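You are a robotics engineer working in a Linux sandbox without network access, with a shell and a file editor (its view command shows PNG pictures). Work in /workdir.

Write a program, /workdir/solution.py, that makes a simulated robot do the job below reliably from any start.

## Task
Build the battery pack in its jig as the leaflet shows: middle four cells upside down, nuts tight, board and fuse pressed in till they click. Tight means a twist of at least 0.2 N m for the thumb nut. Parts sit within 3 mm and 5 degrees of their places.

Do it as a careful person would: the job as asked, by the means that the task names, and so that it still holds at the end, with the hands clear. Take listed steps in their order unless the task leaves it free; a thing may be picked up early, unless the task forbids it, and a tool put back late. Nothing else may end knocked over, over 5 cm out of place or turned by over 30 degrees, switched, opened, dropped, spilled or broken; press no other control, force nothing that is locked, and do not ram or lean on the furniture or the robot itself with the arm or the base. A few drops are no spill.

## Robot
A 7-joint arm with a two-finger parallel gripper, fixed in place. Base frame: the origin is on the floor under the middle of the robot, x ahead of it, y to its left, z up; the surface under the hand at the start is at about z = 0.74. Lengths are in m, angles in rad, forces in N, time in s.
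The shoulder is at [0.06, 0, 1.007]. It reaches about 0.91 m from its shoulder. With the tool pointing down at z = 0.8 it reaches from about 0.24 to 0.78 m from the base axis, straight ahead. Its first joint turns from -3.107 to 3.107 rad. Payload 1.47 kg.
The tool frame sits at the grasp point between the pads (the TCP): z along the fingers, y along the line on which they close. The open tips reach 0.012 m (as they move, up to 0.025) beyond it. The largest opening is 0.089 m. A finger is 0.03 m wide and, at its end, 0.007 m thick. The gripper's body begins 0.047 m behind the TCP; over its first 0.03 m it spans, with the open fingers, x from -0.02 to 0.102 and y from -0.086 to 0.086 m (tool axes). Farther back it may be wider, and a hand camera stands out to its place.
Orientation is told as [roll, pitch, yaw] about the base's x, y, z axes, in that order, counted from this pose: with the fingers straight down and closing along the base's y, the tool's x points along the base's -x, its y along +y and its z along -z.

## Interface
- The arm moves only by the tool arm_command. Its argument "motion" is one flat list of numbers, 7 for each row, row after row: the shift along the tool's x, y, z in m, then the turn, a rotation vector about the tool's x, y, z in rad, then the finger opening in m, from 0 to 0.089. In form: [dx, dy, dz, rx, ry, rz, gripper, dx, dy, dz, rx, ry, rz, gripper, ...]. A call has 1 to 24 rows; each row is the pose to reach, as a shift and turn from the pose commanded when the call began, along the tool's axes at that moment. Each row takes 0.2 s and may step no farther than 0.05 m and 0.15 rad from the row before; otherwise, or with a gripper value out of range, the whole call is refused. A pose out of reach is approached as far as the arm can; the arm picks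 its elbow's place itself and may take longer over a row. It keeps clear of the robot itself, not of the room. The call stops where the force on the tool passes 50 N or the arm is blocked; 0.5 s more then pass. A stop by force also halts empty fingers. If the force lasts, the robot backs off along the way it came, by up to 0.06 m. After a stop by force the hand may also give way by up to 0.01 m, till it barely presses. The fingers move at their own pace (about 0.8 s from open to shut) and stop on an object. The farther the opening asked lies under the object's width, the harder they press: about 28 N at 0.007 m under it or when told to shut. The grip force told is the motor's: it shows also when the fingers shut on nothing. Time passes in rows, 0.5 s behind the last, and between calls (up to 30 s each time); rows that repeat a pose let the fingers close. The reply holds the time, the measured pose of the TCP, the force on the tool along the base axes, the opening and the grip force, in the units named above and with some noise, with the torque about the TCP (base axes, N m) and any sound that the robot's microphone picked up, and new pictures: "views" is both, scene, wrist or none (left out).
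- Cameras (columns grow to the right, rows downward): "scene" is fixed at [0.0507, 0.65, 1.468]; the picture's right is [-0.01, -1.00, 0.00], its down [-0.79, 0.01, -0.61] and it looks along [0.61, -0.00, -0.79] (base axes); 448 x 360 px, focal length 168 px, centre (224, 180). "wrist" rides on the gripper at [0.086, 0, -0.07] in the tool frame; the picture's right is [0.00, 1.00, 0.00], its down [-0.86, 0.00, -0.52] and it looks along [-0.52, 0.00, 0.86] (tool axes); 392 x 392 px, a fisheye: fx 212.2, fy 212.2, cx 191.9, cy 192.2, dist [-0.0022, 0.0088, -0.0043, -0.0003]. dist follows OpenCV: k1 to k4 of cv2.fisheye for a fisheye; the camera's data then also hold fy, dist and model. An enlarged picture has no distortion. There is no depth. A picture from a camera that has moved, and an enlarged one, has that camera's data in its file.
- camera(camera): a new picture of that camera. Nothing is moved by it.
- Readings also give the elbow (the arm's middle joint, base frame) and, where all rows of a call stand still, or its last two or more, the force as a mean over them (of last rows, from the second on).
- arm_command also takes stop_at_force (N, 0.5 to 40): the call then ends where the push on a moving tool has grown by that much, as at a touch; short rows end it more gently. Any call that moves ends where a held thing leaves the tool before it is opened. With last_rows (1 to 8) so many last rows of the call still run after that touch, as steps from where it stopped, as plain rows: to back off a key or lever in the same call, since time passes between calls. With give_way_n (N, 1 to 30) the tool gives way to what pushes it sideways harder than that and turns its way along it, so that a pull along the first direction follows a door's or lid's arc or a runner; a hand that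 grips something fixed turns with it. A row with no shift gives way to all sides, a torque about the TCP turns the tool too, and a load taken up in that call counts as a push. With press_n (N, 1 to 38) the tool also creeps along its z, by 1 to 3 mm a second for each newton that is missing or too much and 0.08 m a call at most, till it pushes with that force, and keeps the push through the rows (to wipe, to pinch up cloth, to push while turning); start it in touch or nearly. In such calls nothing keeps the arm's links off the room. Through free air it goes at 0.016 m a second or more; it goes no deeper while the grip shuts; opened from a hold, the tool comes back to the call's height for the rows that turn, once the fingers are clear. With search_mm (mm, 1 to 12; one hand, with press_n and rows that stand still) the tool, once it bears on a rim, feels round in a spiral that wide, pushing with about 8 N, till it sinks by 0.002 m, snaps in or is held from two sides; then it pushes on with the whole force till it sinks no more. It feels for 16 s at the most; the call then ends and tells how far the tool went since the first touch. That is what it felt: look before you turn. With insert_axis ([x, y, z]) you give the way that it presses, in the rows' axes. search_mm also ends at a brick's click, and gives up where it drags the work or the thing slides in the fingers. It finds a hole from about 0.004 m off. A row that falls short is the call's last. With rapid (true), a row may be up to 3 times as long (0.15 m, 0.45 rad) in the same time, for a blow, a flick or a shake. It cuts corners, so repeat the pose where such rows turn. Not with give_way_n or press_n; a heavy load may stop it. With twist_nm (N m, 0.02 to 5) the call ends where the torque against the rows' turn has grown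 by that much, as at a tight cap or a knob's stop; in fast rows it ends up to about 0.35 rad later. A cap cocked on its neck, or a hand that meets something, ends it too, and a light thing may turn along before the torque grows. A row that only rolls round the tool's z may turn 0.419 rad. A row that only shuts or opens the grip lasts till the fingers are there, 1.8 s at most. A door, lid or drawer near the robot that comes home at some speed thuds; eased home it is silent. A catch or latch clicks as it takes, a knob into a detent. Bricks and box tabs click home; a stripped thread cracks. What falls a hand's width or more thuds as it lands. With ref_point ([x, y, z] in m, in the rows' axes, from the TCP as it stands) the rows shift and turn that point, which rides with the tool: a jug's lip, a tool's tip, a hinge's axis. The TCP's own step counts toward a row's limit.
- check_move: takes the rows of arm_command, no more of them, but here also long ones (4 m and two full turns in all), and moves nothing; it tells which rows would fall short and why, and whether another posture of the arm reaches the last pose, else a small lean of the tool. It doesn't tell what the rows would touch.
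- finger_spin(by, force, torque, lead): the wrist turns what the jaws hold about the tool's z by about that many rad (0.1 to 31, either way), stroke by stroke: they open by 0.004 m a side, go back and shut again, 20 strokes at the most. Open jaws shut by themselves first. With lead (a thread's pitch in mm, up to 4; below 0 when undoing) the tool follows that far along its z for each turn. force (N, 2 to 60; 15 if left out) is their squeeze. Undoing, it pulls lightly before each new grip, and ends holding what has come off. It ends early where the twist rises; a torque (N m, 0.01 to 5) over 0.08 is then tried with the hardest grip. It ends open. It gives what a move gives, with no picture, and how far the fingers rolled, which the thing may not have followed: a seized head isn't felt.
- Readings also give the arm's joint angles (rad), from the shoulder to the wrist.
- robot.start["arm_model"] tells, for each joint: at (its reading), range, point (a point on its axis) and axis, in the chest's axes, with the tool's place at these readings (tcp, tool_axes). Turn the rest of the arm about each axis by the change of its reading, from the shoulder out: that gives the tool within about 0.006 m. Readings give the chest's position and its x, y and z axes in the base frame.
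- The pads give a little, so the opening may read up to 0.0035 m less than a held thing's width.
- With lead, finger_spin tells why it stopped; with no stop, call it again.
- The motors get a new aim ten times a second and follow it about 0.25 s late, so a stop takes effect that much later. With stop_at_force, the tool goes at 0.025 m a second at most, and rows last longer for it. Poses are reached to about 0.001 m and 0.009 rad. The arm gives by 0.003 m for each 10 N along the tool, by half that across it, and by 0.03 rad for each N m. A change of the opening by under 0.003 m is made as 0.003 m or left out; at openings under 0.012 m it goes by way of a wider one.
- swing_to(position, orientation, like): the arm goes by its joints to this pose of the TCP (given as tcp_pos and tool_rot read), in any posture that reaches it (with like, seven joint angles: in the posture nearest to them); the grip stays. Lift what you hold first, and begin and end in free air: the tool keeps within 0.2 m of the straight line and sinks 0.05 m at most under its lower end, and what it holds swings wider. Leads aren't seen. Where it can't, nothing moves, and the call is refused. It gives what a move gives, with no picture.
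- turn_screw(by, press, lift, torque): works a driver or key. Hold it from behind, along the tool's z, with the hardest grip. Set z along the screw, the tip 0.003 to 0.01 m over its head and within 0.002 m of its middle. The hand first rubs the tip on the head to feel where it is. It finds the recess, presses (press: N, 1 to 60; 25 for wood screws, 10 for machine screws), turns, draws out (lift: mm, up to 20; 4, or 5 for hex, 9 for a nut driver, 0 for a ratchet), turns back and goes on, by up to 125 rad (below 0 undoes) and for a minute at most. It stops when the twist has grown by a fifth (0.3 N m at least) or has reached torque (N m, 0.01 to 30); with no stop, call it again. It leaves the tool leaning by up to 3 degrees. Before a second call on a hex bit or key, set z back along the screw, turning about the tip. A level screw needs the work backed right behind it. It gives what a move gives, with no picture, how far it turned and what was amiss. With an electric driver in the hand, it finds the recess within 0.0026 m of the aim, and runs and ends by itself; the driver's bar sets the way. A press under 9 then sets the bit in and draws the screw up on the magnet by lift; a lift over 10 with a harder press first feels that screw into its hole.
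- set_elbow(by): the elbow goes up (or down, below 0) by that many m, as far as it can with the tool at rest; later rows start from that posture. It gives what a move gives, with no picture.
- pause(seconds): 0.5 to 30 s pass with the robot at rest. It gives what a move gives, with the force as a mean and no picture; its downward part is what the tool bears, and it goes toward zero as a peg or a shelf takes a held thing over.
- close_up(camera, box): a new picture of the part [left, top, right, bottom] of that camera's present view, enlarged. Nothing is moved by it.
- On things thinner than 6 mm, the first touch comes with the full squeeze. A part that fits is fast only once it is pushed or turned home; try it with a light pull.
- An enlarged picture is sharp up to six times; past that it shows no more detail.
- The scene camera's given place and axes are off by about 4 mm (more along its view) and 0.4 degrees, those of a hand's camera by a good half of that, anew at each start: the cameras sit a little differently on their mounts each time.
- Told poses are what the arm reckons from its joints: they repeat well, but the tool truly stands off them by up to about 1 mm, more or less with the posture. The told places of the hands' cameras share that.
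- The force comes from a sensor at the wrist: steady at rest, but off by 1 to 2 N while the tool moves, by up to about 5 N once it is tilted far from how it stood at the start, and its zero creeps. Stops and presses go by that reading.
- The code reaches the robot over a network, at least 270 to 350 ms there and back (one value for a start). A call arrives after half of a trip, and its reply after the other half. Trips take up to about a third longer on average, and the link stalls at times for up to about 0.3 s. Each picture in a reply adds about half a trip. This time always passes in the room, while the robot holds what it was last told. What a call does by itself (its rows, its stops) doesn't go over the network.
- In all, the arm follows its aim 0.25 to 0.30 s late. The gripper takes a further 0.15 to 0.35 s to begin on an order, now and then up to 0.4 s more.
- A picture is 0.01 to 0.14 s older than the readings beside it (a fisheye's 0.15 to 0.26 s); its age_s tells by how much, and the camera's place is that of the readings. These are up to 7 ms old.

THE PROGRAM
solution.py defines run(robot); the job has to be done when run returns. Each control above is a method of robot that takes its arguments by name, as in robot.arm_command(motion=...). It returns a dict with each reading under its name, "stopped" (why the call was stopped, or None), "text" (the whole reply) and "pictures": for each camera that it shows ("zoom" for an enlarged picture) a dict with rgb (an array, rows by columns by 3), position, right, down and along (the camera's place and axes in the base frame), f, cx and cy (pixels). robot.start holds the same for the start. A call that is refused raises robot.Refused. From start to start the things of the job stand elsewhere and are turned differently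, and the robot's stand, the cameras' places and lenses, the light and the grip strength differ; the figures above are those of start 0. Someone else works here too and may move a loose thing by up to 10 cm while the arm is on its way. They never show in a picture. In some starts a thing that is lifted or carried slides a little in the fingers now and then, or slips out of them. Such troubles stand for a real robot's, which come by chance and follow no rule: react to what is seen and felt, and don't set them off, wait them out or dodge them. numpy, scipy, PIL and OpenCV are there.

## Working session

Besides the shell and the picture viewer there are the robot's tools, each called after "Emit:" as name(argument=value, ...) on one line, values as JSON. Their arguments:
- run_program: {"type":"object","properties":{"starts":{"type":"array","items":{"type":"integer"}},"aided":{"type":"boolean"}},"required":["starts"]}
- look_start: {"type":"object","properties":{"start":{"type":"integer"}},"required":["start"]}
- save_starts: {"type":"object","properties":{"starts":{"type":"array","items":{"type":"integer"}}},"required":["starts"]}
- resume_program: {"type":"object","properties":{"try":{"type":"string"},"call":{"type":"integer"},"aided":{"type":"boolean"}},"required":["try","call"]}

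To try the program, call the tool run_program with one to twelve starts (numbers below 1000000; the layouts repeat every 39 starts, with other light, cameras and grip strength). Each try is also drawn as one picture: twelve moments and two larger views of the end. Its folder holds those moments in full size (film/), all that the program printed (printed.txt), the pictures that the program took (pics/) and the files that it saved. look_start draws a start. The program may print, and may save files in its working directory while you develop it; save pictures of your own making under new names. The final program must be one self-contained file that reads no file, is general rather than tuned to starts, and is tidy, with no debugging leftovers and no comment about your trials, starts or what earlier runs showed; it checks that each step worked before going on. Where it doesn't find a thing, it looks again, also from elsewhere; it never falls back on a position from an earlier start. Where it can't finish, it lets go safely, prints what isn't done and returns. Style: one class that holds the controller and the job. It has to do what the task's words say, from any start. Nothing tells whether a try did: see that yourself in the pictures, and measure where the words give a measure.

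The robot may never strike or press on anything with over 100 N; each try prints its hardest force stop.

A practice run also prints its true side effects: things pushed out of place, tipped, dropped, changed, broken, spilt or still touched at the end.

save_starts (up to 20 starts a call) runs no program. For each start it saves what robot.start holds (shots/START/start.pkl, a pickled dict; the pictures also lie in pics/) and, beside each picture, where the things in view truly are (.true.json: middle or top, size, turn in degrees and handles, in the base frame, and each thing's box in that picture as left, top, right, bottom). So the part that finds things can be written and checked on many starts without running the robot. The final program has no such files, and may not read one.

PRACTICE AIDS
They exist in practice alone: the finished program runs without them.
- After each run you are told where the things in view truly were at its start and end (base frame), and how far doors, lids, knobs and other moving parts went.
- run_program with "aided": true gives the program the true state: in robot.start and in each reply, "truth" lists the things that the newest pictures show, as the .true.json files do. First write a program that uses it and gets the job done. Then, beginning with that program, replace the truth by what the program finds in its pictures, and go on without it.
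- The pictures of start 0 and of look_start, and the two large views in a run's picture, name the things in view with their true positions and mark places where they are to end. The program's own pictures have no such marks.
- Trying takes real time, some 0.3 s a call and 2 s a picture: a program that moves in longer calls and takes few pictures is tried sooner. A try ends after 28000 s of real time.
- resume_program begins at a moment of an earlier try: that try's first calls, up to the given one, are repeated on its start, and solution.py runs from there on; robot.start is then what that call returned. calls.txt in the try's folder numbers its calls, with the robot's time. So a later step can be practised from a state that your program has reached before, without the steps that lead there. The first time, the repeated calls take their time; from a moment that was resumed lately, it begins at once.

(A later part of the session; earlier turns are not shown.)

```bash
cd /workdir; sed -n 420,600p src/6_job.py
```

```text
        try:
            yield
        finally:
            self.forget(pack)

    def next_cell(self, grasps):
        """A cell to go on with: one that lies, else one that stands outside the tray, else any."""
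        cells = sorted(self.find(CELL, LYING_CELL), key=lambda cell: (
            cell.part is CELL, cell.pose[2, 3] > TABLE + 0.002, apart(cell.pose, self.jig.pose)))
        handy = (cell for cell in cells if cell.part is LYING_CELL or any(self.ways_to_take(cell, grasps)))
        return next(handy, cells[0])

    def set_cell(self, x, y):
        """Sets a cell in. One that goes upside down is first laid down and then taken by its other end."""
        turned = abs(x) < 25
        cell = self.next_cell(PLUS_END if turned else CELL.grasps)
        if cell.part is CELL and turned:
            self.fetch(cell, PLUS_END)
            self.set_down(LYING_CELL, MINUS_END)
        if cell.part is LYING_CELL:
            self.fetch(cell, MINUS_END if turned else PLUS_END)
        else:
            self.fetch(cell, CELL.grasps)
        self.put_in(self.seat(x, y, 6) @ (UPSIDE_DOWN if turned else np.eye(4)), 0.07, 0.001)

    def set_part(self, part, x, z, depth, base=None):
        self.fetch(self.find(part)[0], part.grasps)
        self.put_in(self.seat(x, 0, z, base), depth)

    def upright_nut(self):
        """A nut that stands on its hub; one that doesn't is turned over, by a quarter at a time."""
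        nut = self.find(NUT)[0]
        for _ in range(5):
            self.inspect(nut)
            if nut.part is NUT:
                return nut
            turned = NUT if nut.part is NUT_ON_EDGE else NUT_ON_EDGE
            self.fetch(nut, nut.part.grasps)
            self.set_down(turned, turned.grasps)
        raise RuntimeError("a nut doesn't come to stand on its hub")

    def set_nut(self, x):
        """Starts a nut on its stud, if there is none yet, and runs it down till it is tight."""
        seat = self.seat(x, 0, 83)
        nut = self.placed(NUT, seat)
        if nut:
            way = next(self.ways_to_take(nut, NUT.grasps), None)
            if way is None:
                raise RuntimeError("there is no room for the fingers round a nut")
            self.opening = way[1].width + way[2]
            self.travel(raised(way[0] @ way[1].tool, 0.02))
            self.feel(way[0] @ way[1].tool)
        else:
            self.fetch(self.upright_nut(), NUT.grasps)
            self.insert(raised(seat, 0.0065), 0.0035)
            if self.tool[2, 2] > -np.cos(0.04):
                raise RuntimeError("the nut has tilted in the fingers")
            self.follow([self.aim @ pose(yaw=0.3 * k) for k in range(1, 8)], press_n=5, twist_nm=0.15)
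            nut, self.held = self.held, None
            nut.in_pack = True
        tight = self.tighten(nut, seat)
        self.opening = 0.05
        self.move(raised(self.aim, HOVER), 0.015)
        if not (tight and self.sits(nut, seat)):
            raise RuntimeError("a nut isn't tight on the lid")

    def tighten(self, nut, seat):
        """Turns the nut between the fingers till it is tight. Tells whether it came tight."""
        axis, home = self.tool[:2, 3], (seat @ NUT.grasps[0].tool)[2, 3]
        for _ in range(6):
            reply = self.call("finger_spin", by=31, lead=1.0, torque=TIGHT)
            self.aim, self.opening = self.tool, self.gap
            nut.pose = raised(seat, max(0, self.tool[2, 3] - home))
            if self.gap < 0.028:
                self.forget(nut)
                break
            slipped_at = re.search(r"about ([\d.]+) N m", reply["stopped"] or "")
            if "rose to the torque" in (reply["stopped"] or "") or (slipped_at and float(slipped_at[1]) > 0.75 * TIGHT):
                return True
            if self.tool[2, 3] < home - 0.002:
                break
            self.settle(tool_pose(*axis, self.tool[2, 3], heading_of(self.tool)), 0.0006)
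        return False

    def set_board(self):
        """Presses the board in. It clicks only in line with the lid; if it hasn't, it is put in anew."""
        lid, board = self.placed(LID), self.placed(BOARD)
        if not board:
            self.fetch(self.find(BOARD)[0], BOARD.grasps)
        elif not self.clicked:
            self.sits_as_seen_from_above(lid, lid.pose)
            self.take(board, BOARD.grasps)
        seat = self.seat(12.5, 0, 83.3, LID)
        if self.held:
            self.clicked = False
            seat = raised(self.insert(raised(seat, 0.004), 0.009), -0.004)
            self.press_home()
            self.leave(seat)
        self.click_home(self.placed(BOARD), seat)

    def flat_fuse(self):
        """The fuse, once it lies flat on the mat."""
        for _ in range(6):
            fuse = self.find(FUSE, TUMBLED)[0]
            if fuse.part is FUSE and not fuse.doubts and fuse.pose[2, 3] < TABLE + 0.006:
                return fuse
            self.lay_flat(fuse)
        raise RuntimeError("the fuse doesn't come to lie flat")

    def set_fuse(self):
        seat = self.seat(16, 0, 91.6, BOARD)
        if not self.placed(FUSE):
            self.fetch(self.flat_fuse(), FUSE.grasps)
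            self.clicked = False
            self.leave(self.plug(seat))
        self.click_home(self.placed(FUSE), seat)

    def steps(self):
        return [("finding the jig and the parts", self.get_ready),
                *[(f"cell {k + 1}", self.set_cell, x, y) for k, (x, y) in enumerate(POCKETS)],
                ("upper cell holder", self.set_part, UPPER, 0, 64, 0.030),
                ("long strip", self.set_part, LONG_STRIP, -25.4, 76, 0.003, UPPER),
                ("short strip", self.set_part, SHORT_STRIP, 50.4, 76, 0.003, UPPER),
                ("lid", self.set_part, LID, 0, 78, 0.019),
                ("first nut", self.set_nut, STUDS[0]),
                ("second nut", self.set_nut, STUDS[1]),
                ("tightening the first nut again", self.set_nut, STUDS[0]),
                ("circuit board", self.set_board),
                ("fuse", self.set_fuse)]

    def recover(self):
        """Frees the hand after a step went wrong, and looks at what is there."""
        if not self.held and self.opening < self.gap - 0.002:
            self.grip(self.gap + 0.008)
        self.rise()
        if self.held:
            self.check_hold()
            self.set_down(self.held.part)
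            self.rise()
        self.grip(OPEN)
        self.look()
        if self.lost:
            self.retrieve()

    def give_up(self):
        """Lets go safely: on a free spot, or else on whatever lies below."""
        with suppress(RuntimeError):
            self.recover()
        with suppress(RuntimeError):
            if self.held:
                self.feel(raised(self.aim, TABLE - self.body(self.aim)[:, 2].min()), 3)
                self.let_go()

    def build(self, steps):
        """Does the steps in their order. Gives the names of those that aren't done."""
        for done, (name, step, *arguments) in enumerate(steps):
            for attempt in range(ATTEMPTS):
                if attempt % 4 == 0:
                    self.shunned.clear()
                try:
                    if attempt:
                        self.recover()
                    step(*arguments)
                    break
                except (RuntimeError, ValueError) as trouble:
                    print(f"{name}: {trouble}")
            else:
                self.give_up()
                return [name for name, *_ in steps[done:]]
        return []

    def work(self):
        undone = self.build(self.steps())
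        with suppress(RuntimeError):
            self.rise()
            self.move(raised(self.aim, HOVER))
        print("Not done: " + ", ".join(undone) if undone else "The pack is built.")


def run(robot):
    PackBuilder(robot).work()
```

```bash
cd /workdir; cat src/4_arm.py
```

```text
# ---------------------------------------------------------------- the job

CRUISE = TABLE + 0.135
HOVER = 0.06
ATTEMPTS = 7
SPARE = 0.013
RAKE = 0.012
MAP_STEP, MAP_REACH = 0.004, 1.1
FIXED = (LEAFLET, JIG, TRAY, REST)
CARRIERS = (LID, UPPER, BOARD)
SINGLE = (*CARRIERS, LONG_STRIP, SHORT_STRIP)
ON_SURFACE = [0.01, 0.01, 0.0002, 0.002, 0.002, 0.2]
ANYHOW = [0.005, 0.005, 0.005, 0.1, 0.1, 0.2]
LEANING = [0.003, 0.003, 0.0004, 0.04, 0.04, 0.01]
IN_PLACE = [0.001, 0.001, 0.0004, 0.005, 0.005, 0.01]
GIVE = np.array([0.00015, 0.00015, 0.0003])
PROBES = [(0, 0), (1.4, 0), (-1.4, 0), (0, 1.4), (0, -1.4), (2.8, 0), (-2.8, 0), (2, 2), (-2, -2), (2, -2), (-2, 2)]
TIGHT = 0.35
SEEN = 0.25


class PackBuilder:
    """Drives the arm, keeps a map of the things on the table and builds the pack.

    A step that doesn't work out raises RuntimeError and is then tried again.
    """

    def __init__(self, robot):
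        self.robot, self.arm = robot, arm_of(robot.start)
        self.things, self.shunned, self.avoided = [], [], []
        self.jig = self.held = self.grasp = self.lost = None
        self.clicked, self.idle = False, np.zeros(3)
        self.mat = np.zeros((round(2 * MAP_REACH / MAP_STEP),) * 2, bool)
        self.note(robot.start)
        self.aim, self.opening = self.tool, OPEN
        self.lens = robot.start["pictures"]["wrist"]
        self.mount, self.mount_error = inv(self.tool) @ camera_pose(self.lens), np.eye(4)

    # ------------------------------------------------------------ moving

    def note(self, reply):
        self.tool = pose(*reply["tcp_pos"])
        self.tool[:3, :3] = Rotation.from_euler("xyz", reply["tool_rot"]).as_matrix() @ FINGERS_DOWN
        self.joints, self.gap = np.array(reply["joint angles"]), reply["finger_gap"]
        self.force = np.array(reply["contact_force"])
        self.clicked |= any(sound in str(reply.get("heard")) for sound in ("snap", "click"))
        if self.held:
            self.held.pose = self.tool @ inv(self.grasp.tool)
        return reply

    def call(self, control, **arguments):
        """Runs one of the robot's controls that move, and notes its readings."""
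        try:
            return self.note(getattr(self.robot, control)(**arguments))
        except self.robot.Refused as refusal:
            raise RuntimeError(f"{control} was refused: {refusal}") from None

    def follow(self, way, **options):
        """Goes through these poses, a row for each. Gives the reply; "stopped" tells of a stop."""
        for first in range(0, len(way), 24):
            rows = [[*untwist(inv(self.aim) @ T), self.opening] for T in way[first:first + 24]]
            reply = self.call("arm_command", motion=np.ravel(rows).tolist(), **options)
            self.aim = way[first + len(rows) - 1]
            if reply["stopped"] or norm(self.aim[:3, 3] - self.tool[:3, 3]) > 0.002:
                self.aim = self.tool
            if reply["stopped"]:
                break
        if self.held and (self.is_empty(self.grasp) or "left the tool" in (reply["stopped"] or "")):
            self.forget(self.held)
            self.lost, self.held = self.held, None
            raise RuntimeError(f"the {self.lost.part.name} slipped out of the fingers")
        return reply

    def is_empty(self, grasp):
        """Whether the fingers have closed farther than they can with this grasp."""
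        return self.gap < max(grasp.width - 0.0045, grasp.width / 4)

    def line(self, start, goal, pace):
        step = untwist(inv(start) @ goal)
        count = int(np.ceil(max(norm(step[:3]) / pace, norm(step[3:]) / 0.12, 0.5)))
        return [start @ twist(step * k / count) for k in range(1, count + 1)]

    def move(self, goal, pace=0.03):
        """Goes straight to a pose through free air."""
        for _ in range(2):
            stopped = self.follow(self.line(self.aim, goal, pace))["stopped"]
            if stopped or norm(goal[:3, 3] - self.tool[:3, 3]) < 0.002:
                break
        if stopped or norm(goal[:3, 3] - self.tool[:3, 3]) > 0.005:
            self.shunned.append(goal)
            raise RuntimeError(f"the arm didn't get where it should: {stopped}")

    def feel(self, goal, force=6, pace=0.003):
        """Goes straight down to a pose, or till it touches something. Gives how far it stayed short."""
        self.idle = self.force
        self.follow(self.line(self.aim, goal, pace), stop_at_force=force)
        return self.tool[2, 3] - goal[2, 3]

    def push(self, force, way=0.01, over=None):
        """Presses down with this force, or till the tool has sunk by way.

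        The tool gives way to the sides; only a little, if it is to stay over a pose. A load that is
        far too great is taken off straight back along the arm's strain.
        """
        floor = self.tool[2, 3] - way
        for _ in range(16):
            excess = self.force - self.idle - [0, 0, force]
            if (abs(excess[2]) < 2.5 and (over is not None or norm(excess[:2]) < 4.5)) or self.tool[2, 3] < floor:
                break
            step = self.tool[:3, :3] @ (GIVE * (excess @ self.tool[:3, :3]))
            if over is not None:
                step[:2] = 0.4 * step[:2] + 0.7 * (over - self.tool)[:2, 3]
            step[2] = np.clip(step[2], -0.003, 0.008)
            if excess[2] > 8:
                strain = (self.tool - self.aim)[:3, 3]
                step = max(step, strain * excess[2] / (force + excess[2]), key=lambda step: step[2])
            aim = pose(*step) @ self.aim
            if not self.follow(self.line(self.aim, aim, 0.015))["stopped"]:
                self.aim = aim

    def settle(self, goal, within=0.00035):
        """Comes down to a pose anew till it is met closely, as the arm leaves out very small steps.

        With a load, it is the load's origin that has to meet its place.
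        """
        aim, spot, self.idle = goal, inv(self.grasp.tool)[:3, 3] if self.held else np.zeros(3), self.force
        for attempt in range(8):
            error = apply(goal - self.tool, spot)[:2]
            there = abs(goal[2, 3] - self.tool[2, 3]) < MM and angle_between(goal, self.tool) < 0.007
            if there and norm(error) < within * (1 + attempt / 8):
                return
            aim = pose(*error * (0, 0.8, 0.4)[min(attempt, 2)]) @ aim
            aside = pose(0.002, -0.002, 0.006) @ aim @ pose(yaw=0.02 * (-1) ** attempt)
            self.follow([aside, aside, raised(aim, 0.005), raised(aim, 0.003), raised(aim, 0.0015), aim])
            if self.force[2] > self.idle[2] + 5:
                self.aim = aim
                self.move(raised(aim, 0.01))
                raise RuntimeError("the hand met something where there should be room")

    def grip(self, opening):
        self.opening = float(np.clip(opening, 0, OPEN))
        self.follow([self.aim])

    def aloft(self, tool):
        """A pose over this one at which the hand and its load clear all but the leaflet, as far as it is in reach."""
        lift = max(0.0, CRUISE - self.body(tool)[:, 2].min())
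        inward = self.arm.points[0, :2] - tool[:2, 3]
        for share, way in product((1, 0.6, 0.3), (0, 0.01, -0.01, 0.02, -0.02, 0.04, -0.04, 0.07, -0.07)):
            over = pose(*inward / norm(inward) * way * share, lift * share) @ tool
            if posture(self.arm, over) is not None:
                return over
        return tool

    def swing(self, goal, splits=3):
        """Goes to a pose by the joints, by way of further poses if need be. Tells whether it found a way."""
        joints = posture(self.arm, goal)
        if joints is None:
            return False
        way = [forward(self.arm, angles)[0] for angles in np.linspace(self.joints, joints, 17)]
        if self.is_clear(way[1:-1], 0.015):
            angles = Rotation.from_matrix(goal[:3, :3] @ FINGERS_DOWN).as_euler("xyz")
            try:
                reply = self.call("swing_to", position=goal[:3, 3].tolist(), orientation=angles.tolist(),
                                  like=joints.tolist())
            except RuntimeError:
                pass
            else:
                self.aim = self.tool if reply["stopped"] else goal
                if reply["stopped"]:
                    self.follow([self.aim])
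                    raise RuntimeError(f"a swing was stopped: {reply['stopped']}")
                return True
        middle, shoulder = way[8].copy(), self.arm.points[0, :2]
        out = (way[0][:2, 3] + goal[:2, 3]) / 2 - shoulder
        middle[:2, 3] = shoulder + out * np.clip(norm(out), 0.42, 0.52) / norm(out)
        middle[2, 3] = max(way[0][2, 3], goal[2, 3]) + 0.02
        return splits > 0 and self.swing(self.aloft(middle), splits - 1) and self.swing(goal, splits - 1)

    def travel(self, goal):
        """Goes to a pose: straight where it is near and the way is clear, else up, across and down."""
        near = apart(self.aim, goal) < 0.12 and angle_between(self.aim, goal) < 0.3
        if not (near and self.is_clear(self.line(self.aim, goal, 0.01), 0.006)):
            self.rise()
            if not self.swing(self.aloft(goal)):
                self.shunned.append(goal)
                raise RuntimeError("there is no clear way to a pose")
        if norm(untwist(inv(self.aim) @ goal)) > 1e-4:
            self.move(goal)

    def rise(self):
        over = self.aloft(self.aim)
        if over[2, 3] > self.aim[2, 3] + 0.005:
            self.move(over)

    # ------------------------------------------------------------ room for the hand

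    def body(self, tool):
        """Points on the hand and on what it holds, with the tool at this pose."""
        points = list(hand_skin(round(self.gap, 3)))
        if self.held:
            points.append(apply(inv(self.grasp.tool), self.held.part.skin))
        return apply(tool, np.vstack(points))

    def room(self, points, own=None):
        """The least distance, up to 3 cm, of these points from the table and the things on the map."""
        least = min(0.03, points[:, 2].min() - TABLE)
        for thing in self.things:
            if thing is not own and thing is not self.held and thing.part is not TUMBLED:
                ends = apply(thing.pose, thing.part.corners)
                near = points[((points > ends.min(0) - least) & (points < ends.max(0) + least)).all(1)]
                if len(near):
                    near = apply(inv(thing.pose), near)
                    least = min(least, *[distance_to(solid, near).min() for solid in thing.part.solids])
        return least

    def is_clear(self, way, margin):
        return all(self.room(self.body(tool)) > margin for tool in way)

    def has_room(self, tool, width, spare, own=None):
        """Whether the hand, gripping this width and opened by spare, keeps clear of everything."""
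        for gap in (width + spare, width):
            fingers, rest = (apply(tool, points) for points in hand_skin(round(gap, 3)))
            if self.room(fingers + [0, 0, 0.0015], own) < 0.002 or self.room(rest, own) < 0.007:
                return False
        return True

    def reaches(self, tool):
        """Whether the arm gets to this pose and to the one from which it comes down to it."""
        if any(apart(tool, bad) < 0.02 and angle_between(tool, bad) < 0.1 for bad in self.shunned):
            return False
        low = posture(self.arm, tool)
        high = None if low is None else posture(self.arm, raised(tool, HOVER))
        return high is not None and np.abs(high - low).max() < 0.8

    def equals(self, part, T):
        """The poses that a part's symmetry makes the same as T."""
        return [T @ pose(yaw=yaw) for yaw in turns((part.symmetry or 24) if upright(T) else 1)]

    def ways_to_take(self, thing, grasps, shift=np.eye(4)):
        """The poses of a (shifted) thing, grasps and openings with which the hand can take it, best first."""
        for grasp in grasps:
            poses = [T for T in self.equals(thing.part, shift @ thing.pose) if self.reaches(T @ grasp.tool)]
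            poses.sort(key=lambda T: angle_between(T @ grasp.tool, self.aim))
            for spare, T in product((SPARE + 0.005, SPARE, SPARE - 0.006), poses):
                if self.has_room(T @ grasp.tool, grasp.width, spare, thing):
                    yield T, grasp, min(spare, SPARE)

    def free_spots(self, size):
        """Places on the mat, in easy reach, with this much room around them; the roomiest first."""
        free = self.mat.astype(np.uint8)
        for thing in self.things:
            if thing is not self.held:
                corners = (apply(thing.pose, thing.part.corners)[:, 1::-1] + MAP_REACH) / MAP_STEP
                cv2.fillConvexPoly(free, cv2.convexHull(corners.astype(np.int32)), 0)
        for spot in self.avoided:
            cv2.circle(free, [int(v) for v in (spot[::-1] + MAP_REACH) / MAP_STEP], 3, 0, -1)
        room = cv2.distanceTransform(free, cv2.DIST_L2, 5)[::5, ::5] * MAP_STEP
        spots, room = np.argwhere(room > size) * 5 * MAP_STEP - MAP_REACH, room[room > size]
        radius = norm(spots - self.arm.points[0, :2], axis=1)
        cost = 0.05 * norm(spots - self.jig.pose[:2, 3], axis=1) - np.minimum(room, 0.08)
        easy = (radius > 0.33) & (radius < 0.62)
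        return spots[easy][cost[easy].argsort()][:60]
```

```bash
cd /workdir; cat src/5_see.py; cat dev/off.py; cat dev/t3.py
```

```text
    # ------------------------------------------------------------ looking

    def view_of(self, picture):
        self.tool = camera_pose(picture) @ inv(self.mount)
        if self.held:
            self.held.pose = self.tool @ inv(self.grasp.tool)
        view = make_view(picture, camera_pose(picture) @ self.mount_error)
        view.blockers = [(None, self.tool, hand_solids(self.gap))]
        view.blockers += [(thing, thing.pose, thing.part.solids) for thing in self.things]
        return view

    def close_up(self, points):
        """An enlarged view of the place of these points."""
        pixels = project(make_view(self.lens, self.tool @ self.mount @ self.mount_error), points)
        size = len(self.lens["rgb"])
        half = np.clip(np.ptp(pixels, axis=0).max() / 2 + 10, size / 12, size / 2 - 30)
        middle = np.clip((pixels.min(0) + pixels.max(0)) / 2, half, size - half)
        reply = self.robot.close_up(camera="wrist", box=[int(v) for v in (*middle - half, *middle + half)])
        return self.view_of(reply["pictures"]["zoom"])

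    def viewpoint(self, target, heading, tilt, distance):
        """The tool's pose at which the camera looks at a point from this far."""
        tool = tool_pose(0, 0, 0, heading, tilt)
        return pose(*(target - apply(tool @ self.mount, [0, 0, distance]))) @ tool

    def viewpoints(self, target, distance):
        """The free poses from which the camera looks down at a point, the handiest first."""
        tools = [self.viewpoint(target, heading_of(self.aim) + turn, tilt, distance)
                 for tilt in (15, 0, 30, 45, 60) for turn in sorted(wrap(turns(12)), key=abs)]
        tools = [tool for tool in tools if self.reaches(tool) and self.is_clear([tool], 0.015)]
        if not tools:
            raise RuntimeError("a thing lies where it can't be looked at")
        return tools

    def covered(self, view):
        """The pixels that show the hand, its load or the fisheye's rim."""
        size = len(view.image)
        steps = np.arange(1.5, size, 4)
        pixels, eye = np.stack(np.meshgrid(steps, steps), -1), view.camera[:3, 3]
        far = apply(view.camera, 0.5 * rays(view, pixels))
        mask = norm(pixels - view.centre, axis=-1) > view.f[0]
        for thing, T, solids in view.blockers:
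            if thing is None or thing is self.held:
                for solid in solids:
                    mask |= hides(solid, apply(inv(T), eye), apply(inv(T), far))
        mask = cv2.resize(mask.astype(np.uint8), (size, size), interpolation=cv2.INTER_NEAREST)
        return cv2.dilate(mask, np.ones((7, 7), np.uint8)) > 0

    def look(self, picture=None):
        """Takes a picture and brings the map up to date with it."""
        view = self.view_of(picture or self.robot.camera(camera="wrist")["pictures"]["wrist"])
        view.plan = plan_of(view, self.covered(view))
        seen = np.argwhere(view.plan[::2, ::2] == MAT) * 2 * MM - PLAN_REACH + view.camera[:2, 3]
        self.mat[self.on_map(seen)] = True
        view.blockers = [entry for entry in view.blockers if not entry[0] or not self.is_loose(entry[0])]
        for part in SOUGHT:
            if part is not JIG or not self.jig:
                self.update(view, part)
                view.blockers += [(thing, thing.pose, part.solids) for thing in self.loose(part)]
        return view

    def on_map(self, places):
        return tuple(np.clip((places + MAP_REACH) / MAP_STEP, 0, len(self.mat) - 1).astype(int).T)

    def is_loose(self, thing):
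        return not thing.in_pack and thing is not self.held

    def loose(self, part):
        return [thing for thing in self.things if thing.part.name == part.name and self.is_loose(thing)]

    def add(self, part, T, score=1.0):
        self.things.append(SimpleNamespace(part=part, pose=T, score=score, doubts=0, in_pack=False))
        return self.things[-1]

    def forget(self, thing):
        self.things = [other for other in self.things if other is not thing]

    def update(self, view, part):
        """Moves, adds and drops the map's things of one kind by what a view shows."""
        found = []
        for score, T in candidates(view, part, TABLE + 0.018 * (part is LID), 0.45):
            T = self.grounded(view, part, T)
            anchors = apply(T, part.marks[0][0]) + [0, 0, 0.002]
            if (in_sight(view, anchors) & steep(view, anchors, 1.4)).mean() > 0.6 and not self.clashes(part, T):
                found.append((score, T))
        middle, size = part.corners.mean(0), np.ptp(part.corners, axis=0)[:2].max()
        for thing in self.loose(part):
            away = [norm(apply(T, middle) - apply(thing.pose, middle)) for _, T in found]
            if away and min(away) < max(0.012, 0.15 * size):
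                score, T = found.pop(int(np.argmin(away)))
                if score > part.sure and (score > thing.score or min(away) > 0.0035):
                    thing.part, thing.score = part, score
                    thing.pose = self.refined(view, thing, T)
            elif part not in FIXED and (self.in_plain_sight(view, thing) or self.clashes(part, thing.pose)):
                self.forget(thing)
                self.trace_('gone', thing)  #DBG
        for score, T in found:
            if score > part.sure:
                thing = self.add(part, T, score)
                thing.pose = self.refined(view, thing, T)
                self.trace_('new', thing)  #DBG
        for thing in sorted(self.loose(part), key=lambda thing: (thing.doubts, -thing.score))[1:]:
            if part in FIXED or (part in SINGLE and thing.score < 0.9):
                self.forget(thing)
        for lid in self.loose(LID) if part is LID else ():
            rest = (self.loose(REST) or [self.add(REST, lid.pose)])[0]
            rest.pose = lid.pose if apart(rest.pose, lid.pose) < 0.015 else rest.pose

    def clashes(self, part, T):
        """Whether a part at this pose would stand inside a big thing that stays put, or is a piece of another.

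        A leaflet that turns its back on the robot is the table's edge.
        """
        if part is LEAFLET:
            return apply(inv(T), self.arm.points[0])[1] > 0
        if part in FIXED or part is LID:
            return False
        if part is TUMBLED and any(norm(apply(thing.pose, points)[:, :2] - T[:2, 3], axis=1).min() < 0.023
                                   for thing in self.things for points, colours in thing.part.marks[:1]
                                   if colours & (RED | ORANGE) and thing.part is not TUMBLED):
            return True
        points = apply(T, part.skin)
        inside = [distance_to(solid, apply(inv(thing.pose), points)) < 0 for thing in self.things
                  if thing.part in FIXED and (thing.part, part) != (TRAY, CELL) for solid in thing.part.solids]
        return np.any(inside, 0).mean() > 0.15

    def refined(self, view, thing, T):
        return fit([view], thing, T, ON_SURFACE, 0.005)[0] if len(thing.part.skin) > 100 else T

    def in_plain_sight(self, view, thing):
        points = apply(thing.pose, np.vstack([points for points, _ in thing.part.marks]))
        shown = on_plan(view, points[:, 0] + 1j * points[:, 1], points[:, 2]) > 0
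        return (in_sight(view, points + [0, 0, 0.002], thing) & steep(view, points, 1.0) & shown).mean() > 0.95

    def grounded(self, view, part, T):
        """A pose at a thing's usual height, moved along the line of sight onto what it lies on."""
        eye, seen = view.camera[:3, 3], apply(T, part.marks[0][0]).mean(0)
        if part is LID and any(distance_to(REST.solids[0], apply(inv(rest.pose), [T[:3, 3]])) > 0.015
                               for rest in self.loose(REST)):
            return pose(*(eye - seen) / (eye - seen)[2] * (TABLE - T[2, 3])) @ T
        if part in FIXED or part is LID:
            return T
        for carrier in [thing for kind in CARRIERS + (TRAY, REST) if kind is not part for thing in self.loose(kind)]:
            middle, half, _ = carrier.part.solids[0]
            height = carrier.pose[2, 3] + middle[2] + half[2] - TABLE
            shift = (eye - seen) / (eye - seen)[2] * (0.004 if carrier.part is TRAY and part is CELL else height)
            if (np.abs(apply(inv(carrier.pose), seen + shift) - middle)[:2] < half[:2]).all():
                return pose(*shift) @ T
        return T

    def measure(self, thing):
        """Measures a loose thing in a close-up. Tells whether it is what the map takes it for."""
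        part, T = thing.part, thing.pose
        view, guesses = self.close_up(apply(T, part.corners)), [T]
        if part is SHORT_STRIP:
            guesses.append(T @ CROSSWISE)
        if part is LYING_CELL:
            guesses = [max((T, T @ UPSIDE_DOWN), key=lambda T: shows(view, apply(T, BAND), DARK))]
        if part is LID:
            ways = view.camera[:3, 3] - apply(T, grid((0, -112, 112), [0], [0]))
            guesses = [pose(*way / way[2] * (TABLE + height - T[2, 3])) @ T for way in ways for height in (0.018, 0)]
        if part.name == NUT.name:
            guesses = nut_guesses(view, T)
        T, share = max((best_fit(view, thing, guesses, ON_SURFACE, reach) for reach in (0.003, 0.007)),
                       key=lambda result: result[1])
        if share < 0.7:
            tilted, more = fit([view], thing, T, ANYHOW)
            T, share = (tilted, more) if more > share + 0.15 else (T, share)
        self.debug('measure', view, thing, T, share)  #DBG
        if share > 0.5:
            thing.pose, thing.score = T, 2.0
            if part.name == NUT.name:
                thing.part = min((NUT, NUT_ON_EDGE, NUT_ON_HEAD), key=lambda way: abs(way.rest[2, 2] - T[2, 2]))
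        return share > 0.5

    def views_round(self, point, distance, take_view):
        """Takes views of a point from three sides, as far apart as they can be."""
        tools, views = self.viewpoints(point, distance), []
        self.opening = OPEN
        for _ in range(3):
            away = [min((apart(tool @ self.mount, view.camera) for view in views), default=0) for tool in tools]
            self.travel(tools[np.argmax(away)])
            views.append(take_view())
        return views

    def find_perched(self, part, near):
        """Looks round a pose for a part that has come to lie on something. Gives it, if it is new to the map."""
        views, middle = self.views_round(np.r_[near[:2, 3], TABLE + 0.04], 0.26, self.look), part.corners.mean(0)
        fits = [fit(views, SimpleNamespace(part=part), T, PERCHED, 0.005) for T in perches(views, part, near)]
        for T, share in sorted(fits, key=lambda result: -result[1]):
            known = any(norm(apply(T - thing.pose, middle)) < 0.015 for thing in self.loose(part))
            high = apply(T - part.rest, middle)[2] > TABLE + 0.006
            print('   perched', self.robot.n, part.name, round(share, 2), apply(T, middle).round(3), np.degrees(np.arccos((T @ inv(part.rest))[2, 2])).round(), known, high, self.clashes(part, T))  #DBG
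            if share > 0.65 and high and not known and not self.clashes(part, T):
                return self.add(part, T)
        return None

    def measure_tumbled(self, fuse):
        """Looks at a fuse from three sides and notes it as tumbled. Gives its body's axes; None if it is none."""
        middle = apply(fuse.pose, fuse.part.corners.mean(0))
        views = self.views_round(middle, 0.19, lambda: self.close_up(middle + grid((-25, 25), (-25, 25), [0])))
        T, miss = min((fit_block(views, FUSE_BODY, colours, middle) for colours in (ORANGE, ORANGE | YELLOW)),
                      key=lambda result: result[1])
        print('   tumbled', self.robot.n, T[:3].round(3).tolist(), miss)  #DBG
        if miss > MM:
            fuse.doubts += 1
            return None
        self.things = [thing for thing in self.things if thing.part not in (FUSE, TUMBLED)] + [fuse]
        fuse.part, fuse.pose = TUMBLED, pose(*T[:3, 3])
        return T[:3, :3].T

    def check_hold(self, view=None):
        """Looks at the held thing and corrects where it is taken to sit in the fingers."""
        view = view or self.close_up(apply(self.held.pose, self.held.part.corners))
        pinch = self.tool @ pose(z=tip_of(self.gap) - 0.006)
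        slacks = ([0.0005, 0.0003, 0.0005, 0.003, 0.006, 0.004], [0.003, 0.0005, 0.004, 0.03, 0.1, 0.01])
        T, share = fit([view], self.held, self.held.pose, slacks[0], 0.002, pinch)
        best = share + 0.15
        for slide, turn in product((0, 0.005), (0, 8, -8)) if share < 0.65 else ():
            guess = raised(pinch @ pitch(turn) @ inv(pinch) @ self.held.pose, -slide)
            slipped, more = fit([view], self.held, guess, slacks[1], 0.004, pinch)
            if more > best:
                T, share, best = slipped, more, more
        self.debug('hold', view, self.held, T, share, pinch)  #DBG
        self.held.pose, self.grasp = T, SimpleNamespace(tool=inv(T) @ self.tool, width=self.grasp.width)
        return share > 0.35

    def find_socket(self, seat):
        """Measures the held fuse and its socket in one close-up. Gives the fuse's seat as it shows there."""
        view = self.close_up(np.vstack([apply(self.held.pose, FUSE.corners), apply(seat, SOCKET.corners)]))
        if not self.check_hold(view):
            raise RuntimeError("the fuse doesn't sit in the fingers as it should")
        view.blockers = [entry for entry in view.blockers if not entry[0] or entry[0] is self.held]
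        socket, guesses = SimpleNamespace(part=SOCKET, pose=seat), [raised(seat, way * MM) for way in (0, 0.8, -0.8)]
        T, share = best_fit(view, socket, guesses, [0.0008] * 3 + [0.001, 0.001, 0.003], 0.0012)
        self.debug('socket', view, socket, T, share, seat)  #DBG
        return T if share > 0.6 else seat

    def sits(self, thing, target):
        """Measures a thing in the pack in a close-up. Tells whether it is at its place."""
        view = self.close_up(apply(target, thing.part.corners))
        T, share = fit([view], thing, target, IN_PLACE, 0.002)
        best = max(share + 0.2, 0.6)
        for slack, reach in ((LEANING, 0.004), (ANYHOW, 0.006)):
            if share < 0.55:
                askew, more = fit([view], thing, target, slack, reach)
                T, share = (askew, more) if more > best else (T, share)
        T = T if share >= 0.55 else target
        self.debug('sits', view, thing, T, share)  #DBG
        thing.pose, thing.score, way, turn = T, share, 0.0027, 4.5
        if thing.part in (CELL, LYING_CELL):
            top, way, turn = T if T[2, 2] > 0 else T @ UPSIDE_DOWN, 0.004, 6
            if (shows(view, apply(top, circle(6.8, 70, 16)), RED) > 0.25) != (T[2, 2] > 0):
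                return False
        return (share > SEEN and norm(apply(T - target, thing.part.corners.mean(0))) < way
                and angle_between(T, target) < np.radians(turn))

    def sits_as_seen_from_above(self, thing, target):
        self.travel(self.viewpoints(apply(target, thing.part.corners.mean(0)), 0.22)[0])
        return self.sits(thing, target)

    def is_seated(self, thing, target):
        return self.sits(thing, target) or self.sits_as_seen_from_above(thing, target)

    def survey(self, wide=False):
        """Looks over the table from a fan of places; wide, also from others, near and far."""
        out = self.jig.pose[:2, 3] - self.arm.points[0, :2]
        fan = [(turn, 0.52, 1.02, 20) for turn in (40, 20, 0, -20, -40)]
        if wide:
            fan = [(turn, radius, 0.98, tilt) for radius, tilt, turns_ in (
                (0.56, 20, range(-60, 61, 20)), (0.34, 0, range(70, -71, -28))) for turn in turns_]
        if wrap(self.joints[0] - np.arctan2(out[1], out[0])) < 0:
            fan.reverse()
        for turn, radius, height, tilt in fan:
            self.look_from(np.arctan2(out[1], out[0]) + np.radians(turn), radius, height, tilt)

    def look_from(self, azimuth, radius, height, tilt):
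        """Looks outwards and down from a place that is told from the shoulder, if the hand gets there."""
        place = self.arm.points[0, :2] + radius * np.array([np.cos(azimuth), np.sin(azimuth)])
        tool = tool_pose(*place, height, azimuth, tilt)
        if self.reaches(tool) and self.is_clear([tool], 0.025):
            with suppress(RuntimeError):
                self.travel(tool)
            self.look()

    def find_jig(self):
        """Looks for the jig, first where the mat shows, then farther and farther round."""
        self.look(self.lens)
        shoulder, searched = self.arm.points[0, :2], False
        for turn, radius in zip((0, -20, 20, 0, -15, 15, -45, 45, -80, 80), [0.44] * 3 + [0.55] * 3 + [0.44] * 4):
            known = [thing.pose[:2, 3] for thing in self.loose(JIG)] or np.argwhere(self.mat) * MAP_STEP - MAP_REACH
            out = (np.mean(known, 0) if len(known) else self.tool[:2, 3]) - shoulder
            azimuth = np.arctan2(out[1], out[0]) + np.radians(turn if searched or not self.loose(JIG) else 0)
            searched = bool(self.loose(JIG))
            self.look_from(azimuth, radius, 1.05, 26)
            if self.loose(JIG) and self.loose(LEAFLET):
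                return
        if not self.loose(JIG):
            raise RuntimeError("the jig isn't to be seen")

    def calibrate(self):
        """Measures the jig from several sides, and with it how the camera sits on its mount."""
        jig = self.loose(JIG)[0]
        middle, views = apply(jig.pose, [0, 0, 0.03]), []
        out = middle[:2] - self.arm.points[0, :2]
        self.mount_error = np.eye(4)
        for turn, tilt in ((-2.7, 0), (-1.6, 0), (0, 30), (0, -12), (1.6, 0), (2.7, 0)):
            tool = self.viewpoint(middle, np.arctan2(out[1], out[0]) + turn, tilt, 0.25)
            if self.reaches(tool) and self.is_clear([tool], 0.02):
                self.travel(tool)
                views.append(self.close_up(apply(jig.pose, grid((-112, 112), (-28, 28), [26]))))
        T, error, share = fit_mount(views, jig)
        for view in views[2:3]: self.debug('jig', view, jig, T, share)  #DBG
        if len(views) < 3 or share < 0.6:
            raise RuntimeError("the jig couldn't be measured")
        self.things = [thing for thing in self.things if thing.part in FIXED and thing.part is not REST]
        self.jig, self.mount_error, jig.pose, jig.in_pack = jig, error, T, True
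import sys,pickle,time,glob,re; sys.path.insert(0,'/workdir/dev')
import lib
from lib import *
from show import grid as mont, load, pic_of
np.set_printoptions(suppress=True,linewidth=200,precision=3)
from show import rundir
class Fake:
    Refused=KeyError
    def __init__(s,start): s.start=start
def builder(run):
    st=int(run.split('start')[-1])%39
    start=pickle.load(open('/workdir/shots/%d/start.pkl'%st,'rb'))
    b=PackBuilder(Fake(start)); b.debug=lambda *a,**k:None; b.trace_=lambda tag,t:print('   ',tag,t.part.name,round(t.score,2),t.pose[:3,3].round(3))
    return b
def planimg(plan):
    cols={0:(0,0,0),MAT:(60,130,90),GREY:(200,200,200),DARK:(50,50,50),RED:(255,0,0),ORANGE:(255,140,0),YELLOW:(255,255,0),BLUE:(0,0,255),TEAL:(0,220,220),OTHER:(255,0,255)}
    im=np.zeros(plan.shape+(3,),np.uint8)
    for k,c in cols.items(): im[plan==k]=c
    return im[::-1,::-1].copy()

import zlib
PARTS={p.name:p for p in SOUGHT}
def state(run,k):
    run=rundir(run)
    b=builder(run); first,n,st=pickle.loads(zlib.decompress(open('%s/state%02d.bin'%(run,k),'rb').read()))
    vars(b).update(st)
    b.things=[SimpleNamespace(**{'doubts':0,**t,'part':PARTS[t['part']]}) for t in st['things']]
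    b.jig,b.held=(None if st[a] is None else b.things[st[a]] for a in ('jig','held'))
    return b
def mapimg(b,s=800):
    im=np.zeros((900,900,3),np.uint8)+40
    px=lambda p:(int(700-p[1]*s),int(780-p[0]*s))
    for p in np.argwhere(b.mat)*MAP_STEP-MAP_REACH: cv2.circle(im,px(p),2,(50,110,80),-1)
    for t in b.things:
        cv2.polylines(im,[cv2.convexHull(np.array([px(p) for p in apply(t.pose,t.part.corners)]))],True,(255,255,255))
        if t.part is not CELL: cv2.putText(im,t.part.name[:6],px(t.pose[:3,3]),0,0.4,(255,255,0))
    for r in (0.33,0.62): cv2.circle(im,px((0.06,0)),int(r*s),(120,120,255))
    return im,px

def fits(run):
    f=open(rundir(run)+'/fits.pkl','rb'); out=[]
    while True:
        try: out.append(pickle.load(f))
        except EOFError: return out
def fitview(run,e):
    "view and thing of a recorded fit"
    pic=load(pic_of(rundir(run))[e['n']]); view=make_view(pic,e['camera'])
    things=[SimpleNamespace(part=PARTS[p],pose=T,own=o) for p,T,o in e['things']]
    view.blockers=[(None,e['tool'],hand_solids(e['gap']))]+[(t,t.pose,t.part.solids) for t in things]
    return view,next(t for t in things if t.own)
from off import *
b=state('39.128',13); r=rundir('39.128'); P=pic_of(r)
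b.things=[t for t in b.things if t.part is not UPPER]; b.gap=0.089
def view(n):
    v=b.view_of(load(P[n])); v.plan=plan_of(v,b.covered(v)); return v
ns=[n for n in sorted(P) if 362<n<=367]; print(ns)
views=[view(n) for n in ns]
th=SimpleNamespace(part=UPPER)
T,s=max((fit(views,th,T,PERCHED,0.005) for T in perches(views,UPPER,b.jig.pose)),key=lambda r:r[1]); print(s,inv(b.jig.pose)@T)
th=b.add(UPPER,T)
print(b.room(apply(raised(T,0.0011),UPPER.skin),th))
t0=time.time(); w=next(b.ways_to_shove(th),None); print(time.time()-t0)
if w: print(inv(b.jig.pose)@w[0], b.jig.pose[:3,:3].T@w[1][:3,3])
```

```bash
cd /workdir; ls runs | tail -8; cat dev/show.py | head -40; cat src/9_dev.py; cat dev/h2.py
```

```text
039_start120
039_start125
039_start128
039_start132
040_start120
040_start125
040_start130
040_start132
import sys,pickle,cv2,numpy as np
def grid(ims,out,cols,scale=1.0,labels=None):
    ims=[cv2.resize(np.ascontiguousarray(i[...,::-1]) if i.ndim==3 else cv2.cvtColor(i,cv2.COLOR_GRAY2BGR),None,fx=scale,fy=scale,interpolation=cv2.INTER_CUBIC if scale>1 else cv2.INTER_AREA) for i in ims]
    H=max(i.shape[0] for i in ims);W=max(i.shape[1] for i in ims)
    M=np.zeros(((len(ims)+cols-1)//cols*H,cols*W,3),np.uint8)
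    for k,i in enumerate(ims):
        if labels: cv2.putText(i,str(labels[k]),(3,14),0,0.5,(255,0,255),1)
        M[k//cols*H:k//cols*H+i.shape[0],k%cols*W:k%cols*W+i.shape[1]]=i
    cv2.imwrite(out,M)
if __name__=='__main__':
    L=pickle.load(open(sys.argv[1]+'/log.pkl','rb'))
    sel=sys.argv[4:]
    idx=[i for i,e in enumerate(L) if e['tag'] in sel or str(i) in sel or sel==['all']]
    grid([L[i]['pic']['rgb'] for i in idx],'/workdir/pics/a.png',int(sys.argv[2]),float(sys.argv[3]),[f"{i} {L[i]['tag']}" for i in idx])
import json,glob
def load(f):
    d=json.load(open(f[:-4]+'.json')); d={k:(np.array(v) if isinstance(v,list) else v) for k,v in d.items()}
    d['rgb']=cv2.imread(f)[...,::-1].copy(); return d
def loadrun(run): return [load(f) for f in sorted(glob.glob(run+'/pics/*.png'))]

def pic_of(run):
    "call number -> picture file"
    fs=sorted([f for f in glob.glob(run+'/pics/*.png') if 'scene' not in f],key=lambda f:int(f.split('/')[-1].split('_')[0]))
    ns=[int(l.split()[0]) for l in open(run+'/log.txt') if l[0]!='#' and l.split()[1] in('camera','close_up') and "'scene'" not in l]
    d=dict(zip(ns[::-1],fs[::-1])); d.setdefault(0,fs[0]); return d


def rundir(n):
    "8 or '8.1' -> run folder"
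    a=str(n).split('.')
    return sorted(glob.glob('/workdir/runs/%03d_start%s'%(int(a[0]),a[1] if len(a)>1 else '*')))[0]


# ================================================================ DEV HARNESS
import pickle, base64, zlib, time, traceback
np.set_printoptions(suppress=True, linewidth=200, precision=4)
RESUME = None
LAST = None
HOOK = None
SKIP = ()
PARTS = {p.name: p for p in SOUGHT}


import builtins
DBG = []
def print(*a, **k):
    s = ' '.join(map(str, a))
    if not DBG: DBG.append(open('dbg.txt', 'w'))
    DBG[0].write(s + '\n'); DBG[0].flush()
    if not s.startswith((' ', '== step', 'mount')): builtins.print(f'[{NOW[0].n if NOW else 0}]', s[:200])
NOW = []


class Proxy:
    def __init__(s, robot, n=0):
        s.r, s.n, s.t, s.truth = robot, n, 0, None
        s.start, s.Refused = robot.start, robot.Refused; NOW.append(s)
        s.log = open('log.txt', 'w'); s.tf = open('truth.pkl', 'wb')

    def __getattr__(s, name):
        def f(**kw):
            try:
                r = getattr(s.r, name)(**kw)
            except s.Refused as e:
                print('  REFUSED', s.n, name, str(e)[:200]); raise
            s.n += 1
            s.t = r.get('t', s.t)
            if r.get('truth') and r.get('pictures'): s.truth = r['truth']; pickle.dump((s.n, s.truth), s.tf); s.tf.flush()
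            o = {k: v for k, v in kw.items() if k != 'motion'}
            if 'motion' in kw: o['rows'] = len(kw['motion']) // 7; o['last'] = np.round(kw['motion'][-7:], 4).tolist()
            if name == 'swing_to': o = {k: np.round(v, 3).tolist() for k, v in o.items()}
            keys = {k: v for k, v in r.items() if k not in ('text', 'pictures', 'truth', 'elbow', 'chest position', 'chest axes', 'ft_torque') and not k.startswith('joints allow') and v is not None}
            s.log.write(f'{s.n} {name} {o} -> {keys}\n'); s.log.flush()
            extra = {k: (v[:75] if k == 'stopped' else v) for k, v in keys.items() if not k.startswith('stopped in') and k not in ('t', 'tcp_pos', 'tool_rot', 'contact_force', 'finger_gap', 'gripper_force', 'joint angles', 'mean force', 'stops so far')}
            if extra and 'tcp_pos' in r and not (len(extra) == 1 and 'changed by as much' in str(r.get('stopped'))): print(f'  [{s.n}] {name}', r['tcp_pos'], 'F', r['contact_force'], 'gap', r['finger_gap'], str(extra)[:330])
            return r
        return f


def debug(self, tag, view, thing, T, share, frame=None):
    P = self.robot
    d = untwist(inv(frame if frame is not None else pose(*thing.pose[:3, 3])) @ T @ inv(thing.pose) @ (frame if frame is not None else pose(*thing.pose[:3, 3])))
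    msg = f'  [{P.n}] {tag} {thing.part.name} share {share:.2f} change {(d[:3] * 1000).round(1)} {np.degrees(d[3:]).round(1)}'
    mid = apply(T, thing.part.corners.mean(0))
    msg += f' at {mid.round(4)}'
    truth = P.truth['things'] if isinstance(P.truth, dict) else P.truth
    if truth:
        best = min(truth, key=lambda t: norm(np.array(t.get('centre', [9, 9, 9])) - mid))
        e = mid - best.get('centre', [9, 9, 9])
        if norm(e) < 0.03: msg += f" | vs {best['name'][:12]} {(e * 1000).round(1)} tilt {best.get('tilt')}"
    FULL.write(msg + '\n'); FULL.flush()
    if share < 0.6 or tag == 'jig' or (tag == 'sits' and thing.part.symmetry) or np.abs(d[:3]).max() > (0.002 if tag != 'measure' else 0.006): print(msg)
    im = cv2.resize((view.image[..., ::-1] * 255).astype(np.uint8), None, fx=2, fy=2, interpolation=cv2.INTER_CUBIC)
    local, normals, found = trace(view, thing, T, 0.0005)
    if len(local):
        miss = misses(view, T, local, normals)[0]
        for (u, v), ok in zip(project(view, apply(T, local)), found & (np.abs(miss) < 0.6 + view.f[0] / 1000)):
            cv2.circle(im, (int(u * 2 + 1), int(v * 2 + 1)), 1, (255, 0, 255) if ok else (0, 255, 255), -1)
    cv2.imwrite(f'd{P.n:04d}_{tag}_{len(glob_(P.n, tag))}.jpg', im)
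    pickle.dump(dict(camera=view.camera, part=thing.part.name, T=T, before=thing.pose, tool=self.tool, gap=self.gap, n=P.n, tag=tag,
                     things=[(t.part.name, t.pose, t is thing) for t in self.things]), FITS); FITS.flush()


def glob_(n, tag):
    import glob
    return glob.glob(f'd{n:04d}_{tag}_*.jpg')


def trace_(self, tag, thing):
    self.robot.log.write(f'# {tag} {thing.part.name} {thing.score:.2f} {thing.pose[:3, 3].round(3)} {np.degrees(yaw_of(thing.pose)):.0f}\n')


PackBuilder.debug, PackBuilder.trace_ = debug, trace_


def save(b, k):
    st = {a: v for a, v in vars(b).items() if a not in ('robot', 'things', 'jig', 'held', 'lost')}
    st['things'] = [dict(vars(t), part=t.part.name) for t in b.things]
    st['jig'] = next((i for i, t in enumerate(b.things) if t is b.jig), None)
    st['held'] = next((i for i, t in enumerate(b.things) if t is b.held), None)
    st['lens'] = dict(b.lens, rgb=np.zeros_like(b.lens['rgb']))
    open(f'state{k:02d}.bin', 'wb').write(zlib.compress(pickle.dumps((k, b.robot.n, st))))


def run(robot):
    global FITS, FULL
    FULL = open('fits.txt', 'w')
    FITS = open('fits.pkl', 'wb')
    first = 0
    if RESUME:
        first, n, st = pickle.loads(zlib.decompress(base64.b64decode(RESUME)))
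        b = PackBuilder.__new__(PackBuilder)
        vars(b).update(st)
        b.robot = Proxy(robot, n)
        b.things = [SimpleNamespace(**{'doubts': 0, **t, 'part': PARTS[t['part']]}) for t in st['things']]
        b.jig, b.held = (None if st[a] is None else b.things[st[a]] for a in ('jig', 'held'))
        vars(b).setdefault('avoided', []); vars(b)['lost'] = None; vars(b).setdefault('clicked', False); vars(b).setdefault('force', np.zeros(3))
    else:
        b = PackBuilder(Proxy(robot))
    if HOOK:
        return HOOK(b)
    steps = b.steps()
    for k in range(first, len(steps) if LAST is None else LAST + 1):
        if k in SKIP: continue
        save(b, k)
        print(f'== step {k} {steps[k][0]} call {b.robot.n} t {b.robot.t} cpu {time.process_time():.0f}')
        if b.build(steps[k:k + 1]):
            break
    else:
        save(b, k + 1)
    with suppress(RuntimeError): b.rise()
    print(f'== end call {b.robot.n} t {b.robot.t} cpu {time.process_time():.0f}')
    for t in b.things:
        if not t.in_pack: print('   map', t.part.name, round(t.score, 2), t.pose[:3, 3].round(3), round(np.degrees(yaw_of(t.pose)))) if LAST == 0 and (t.part is not CELL or t.pose[2, 3] < 0.742) else 0
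    print('   cells', len(b.loose(CELL)))
_put = PackBuilder.way_in
DONE = {}
def way_in(self, target, most=0.02):
    part = self.held.part
    rng = np.random.default_rng(int(abs(self.jig.pose[0, 3]) * 1e7) + self.robot.n)
    n = sum(t.in_pack for t in self.things)
    key = (part.name if 'cell' != part.name[-4:] else 'cell', n)
    wanted = DROP(part, n)
    if wanted and key not in DONE:
        DONE[key] = 1
        T = _put(self, target, most)[0]
        x, y = rng.uniform(-0.09, 0.09), rng.uniform(-0.025, 0.025)
        place = apply(self.jig.pose, [x, y, 0])
        T = pose(*place[:2], T[2, 3], rng.uniform(-0.3, 0.3)) @ pose(*-T[:3, 3]) @ T
        self.travel(self.aloft(T @ self.grasp.tool))
        print('DROP', part.name, round(x, 3), round(y, 3))
        opening = self.opening
        held, self.held = self.held, None
        self.grip(self.grasp.width + 0.012)
        self.held = held
        pose_ = held.pose
        self.grip(opening)
    return _put(self, target, most)
PackBuilder.way_in = way_in
hook = None
DROP = lambda part, n: part in (CELL, LYING_CELL) and n in (2, 4, 6, 8, 10, 12)
```

```bash
cd /workdir; d=$(ls -d runs/*040*120*); echo $d; ls $d | head -30; cat $d/printed.txt | cut -c1-200 | tail -90
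```

```text
runs/040_start120
calls.txt
d0012_jig_0.jpg
d0026_measure_0.jpg
d0034_hold_0.jpg
d0041_sits_0.jpg
d0045_measure_0.jpg
d0064_measure_0.jpg
d0072_hold_0.jpg
d0079_sits_0.jpg
d0083_measure_0.jpg
d0091_hold_0.jpg
d0097_sits_0.jpg
d0101_measure_0.jpg
d0121_measure_0.jpg
d0127_measure_0.jpg
d0133_measure_0.jpg
d0139_measure_0.jpg
d0145_measure_0.jpg
d0151_measure_0.jpg
dbg.txt
film
film.png
fits.pkl
fits.txt
log.txt
pics
printed.txt
solution.py
state00.bin
state01.bin
[51] DROP cell 0.042 -0.0
[53] cell 2: the cell slipped out of the fingers
[107] DROP cell 0.066 0.023
[109] cell 4: the cell slipped out of the fingers
[121] cell 4: there is no room to take the lying cell
[127] cell 4: there is no room to take the lying cell
[133] cell 4: there is no room to take the lying cell
[139] cell 4: there is no room to take the lying cell
[145] cell 4: there is no room to take the lying cell
[151] cell 4: there is no room to take the lying cell
[154] == end call 154 t 272.0 cpu 50
```

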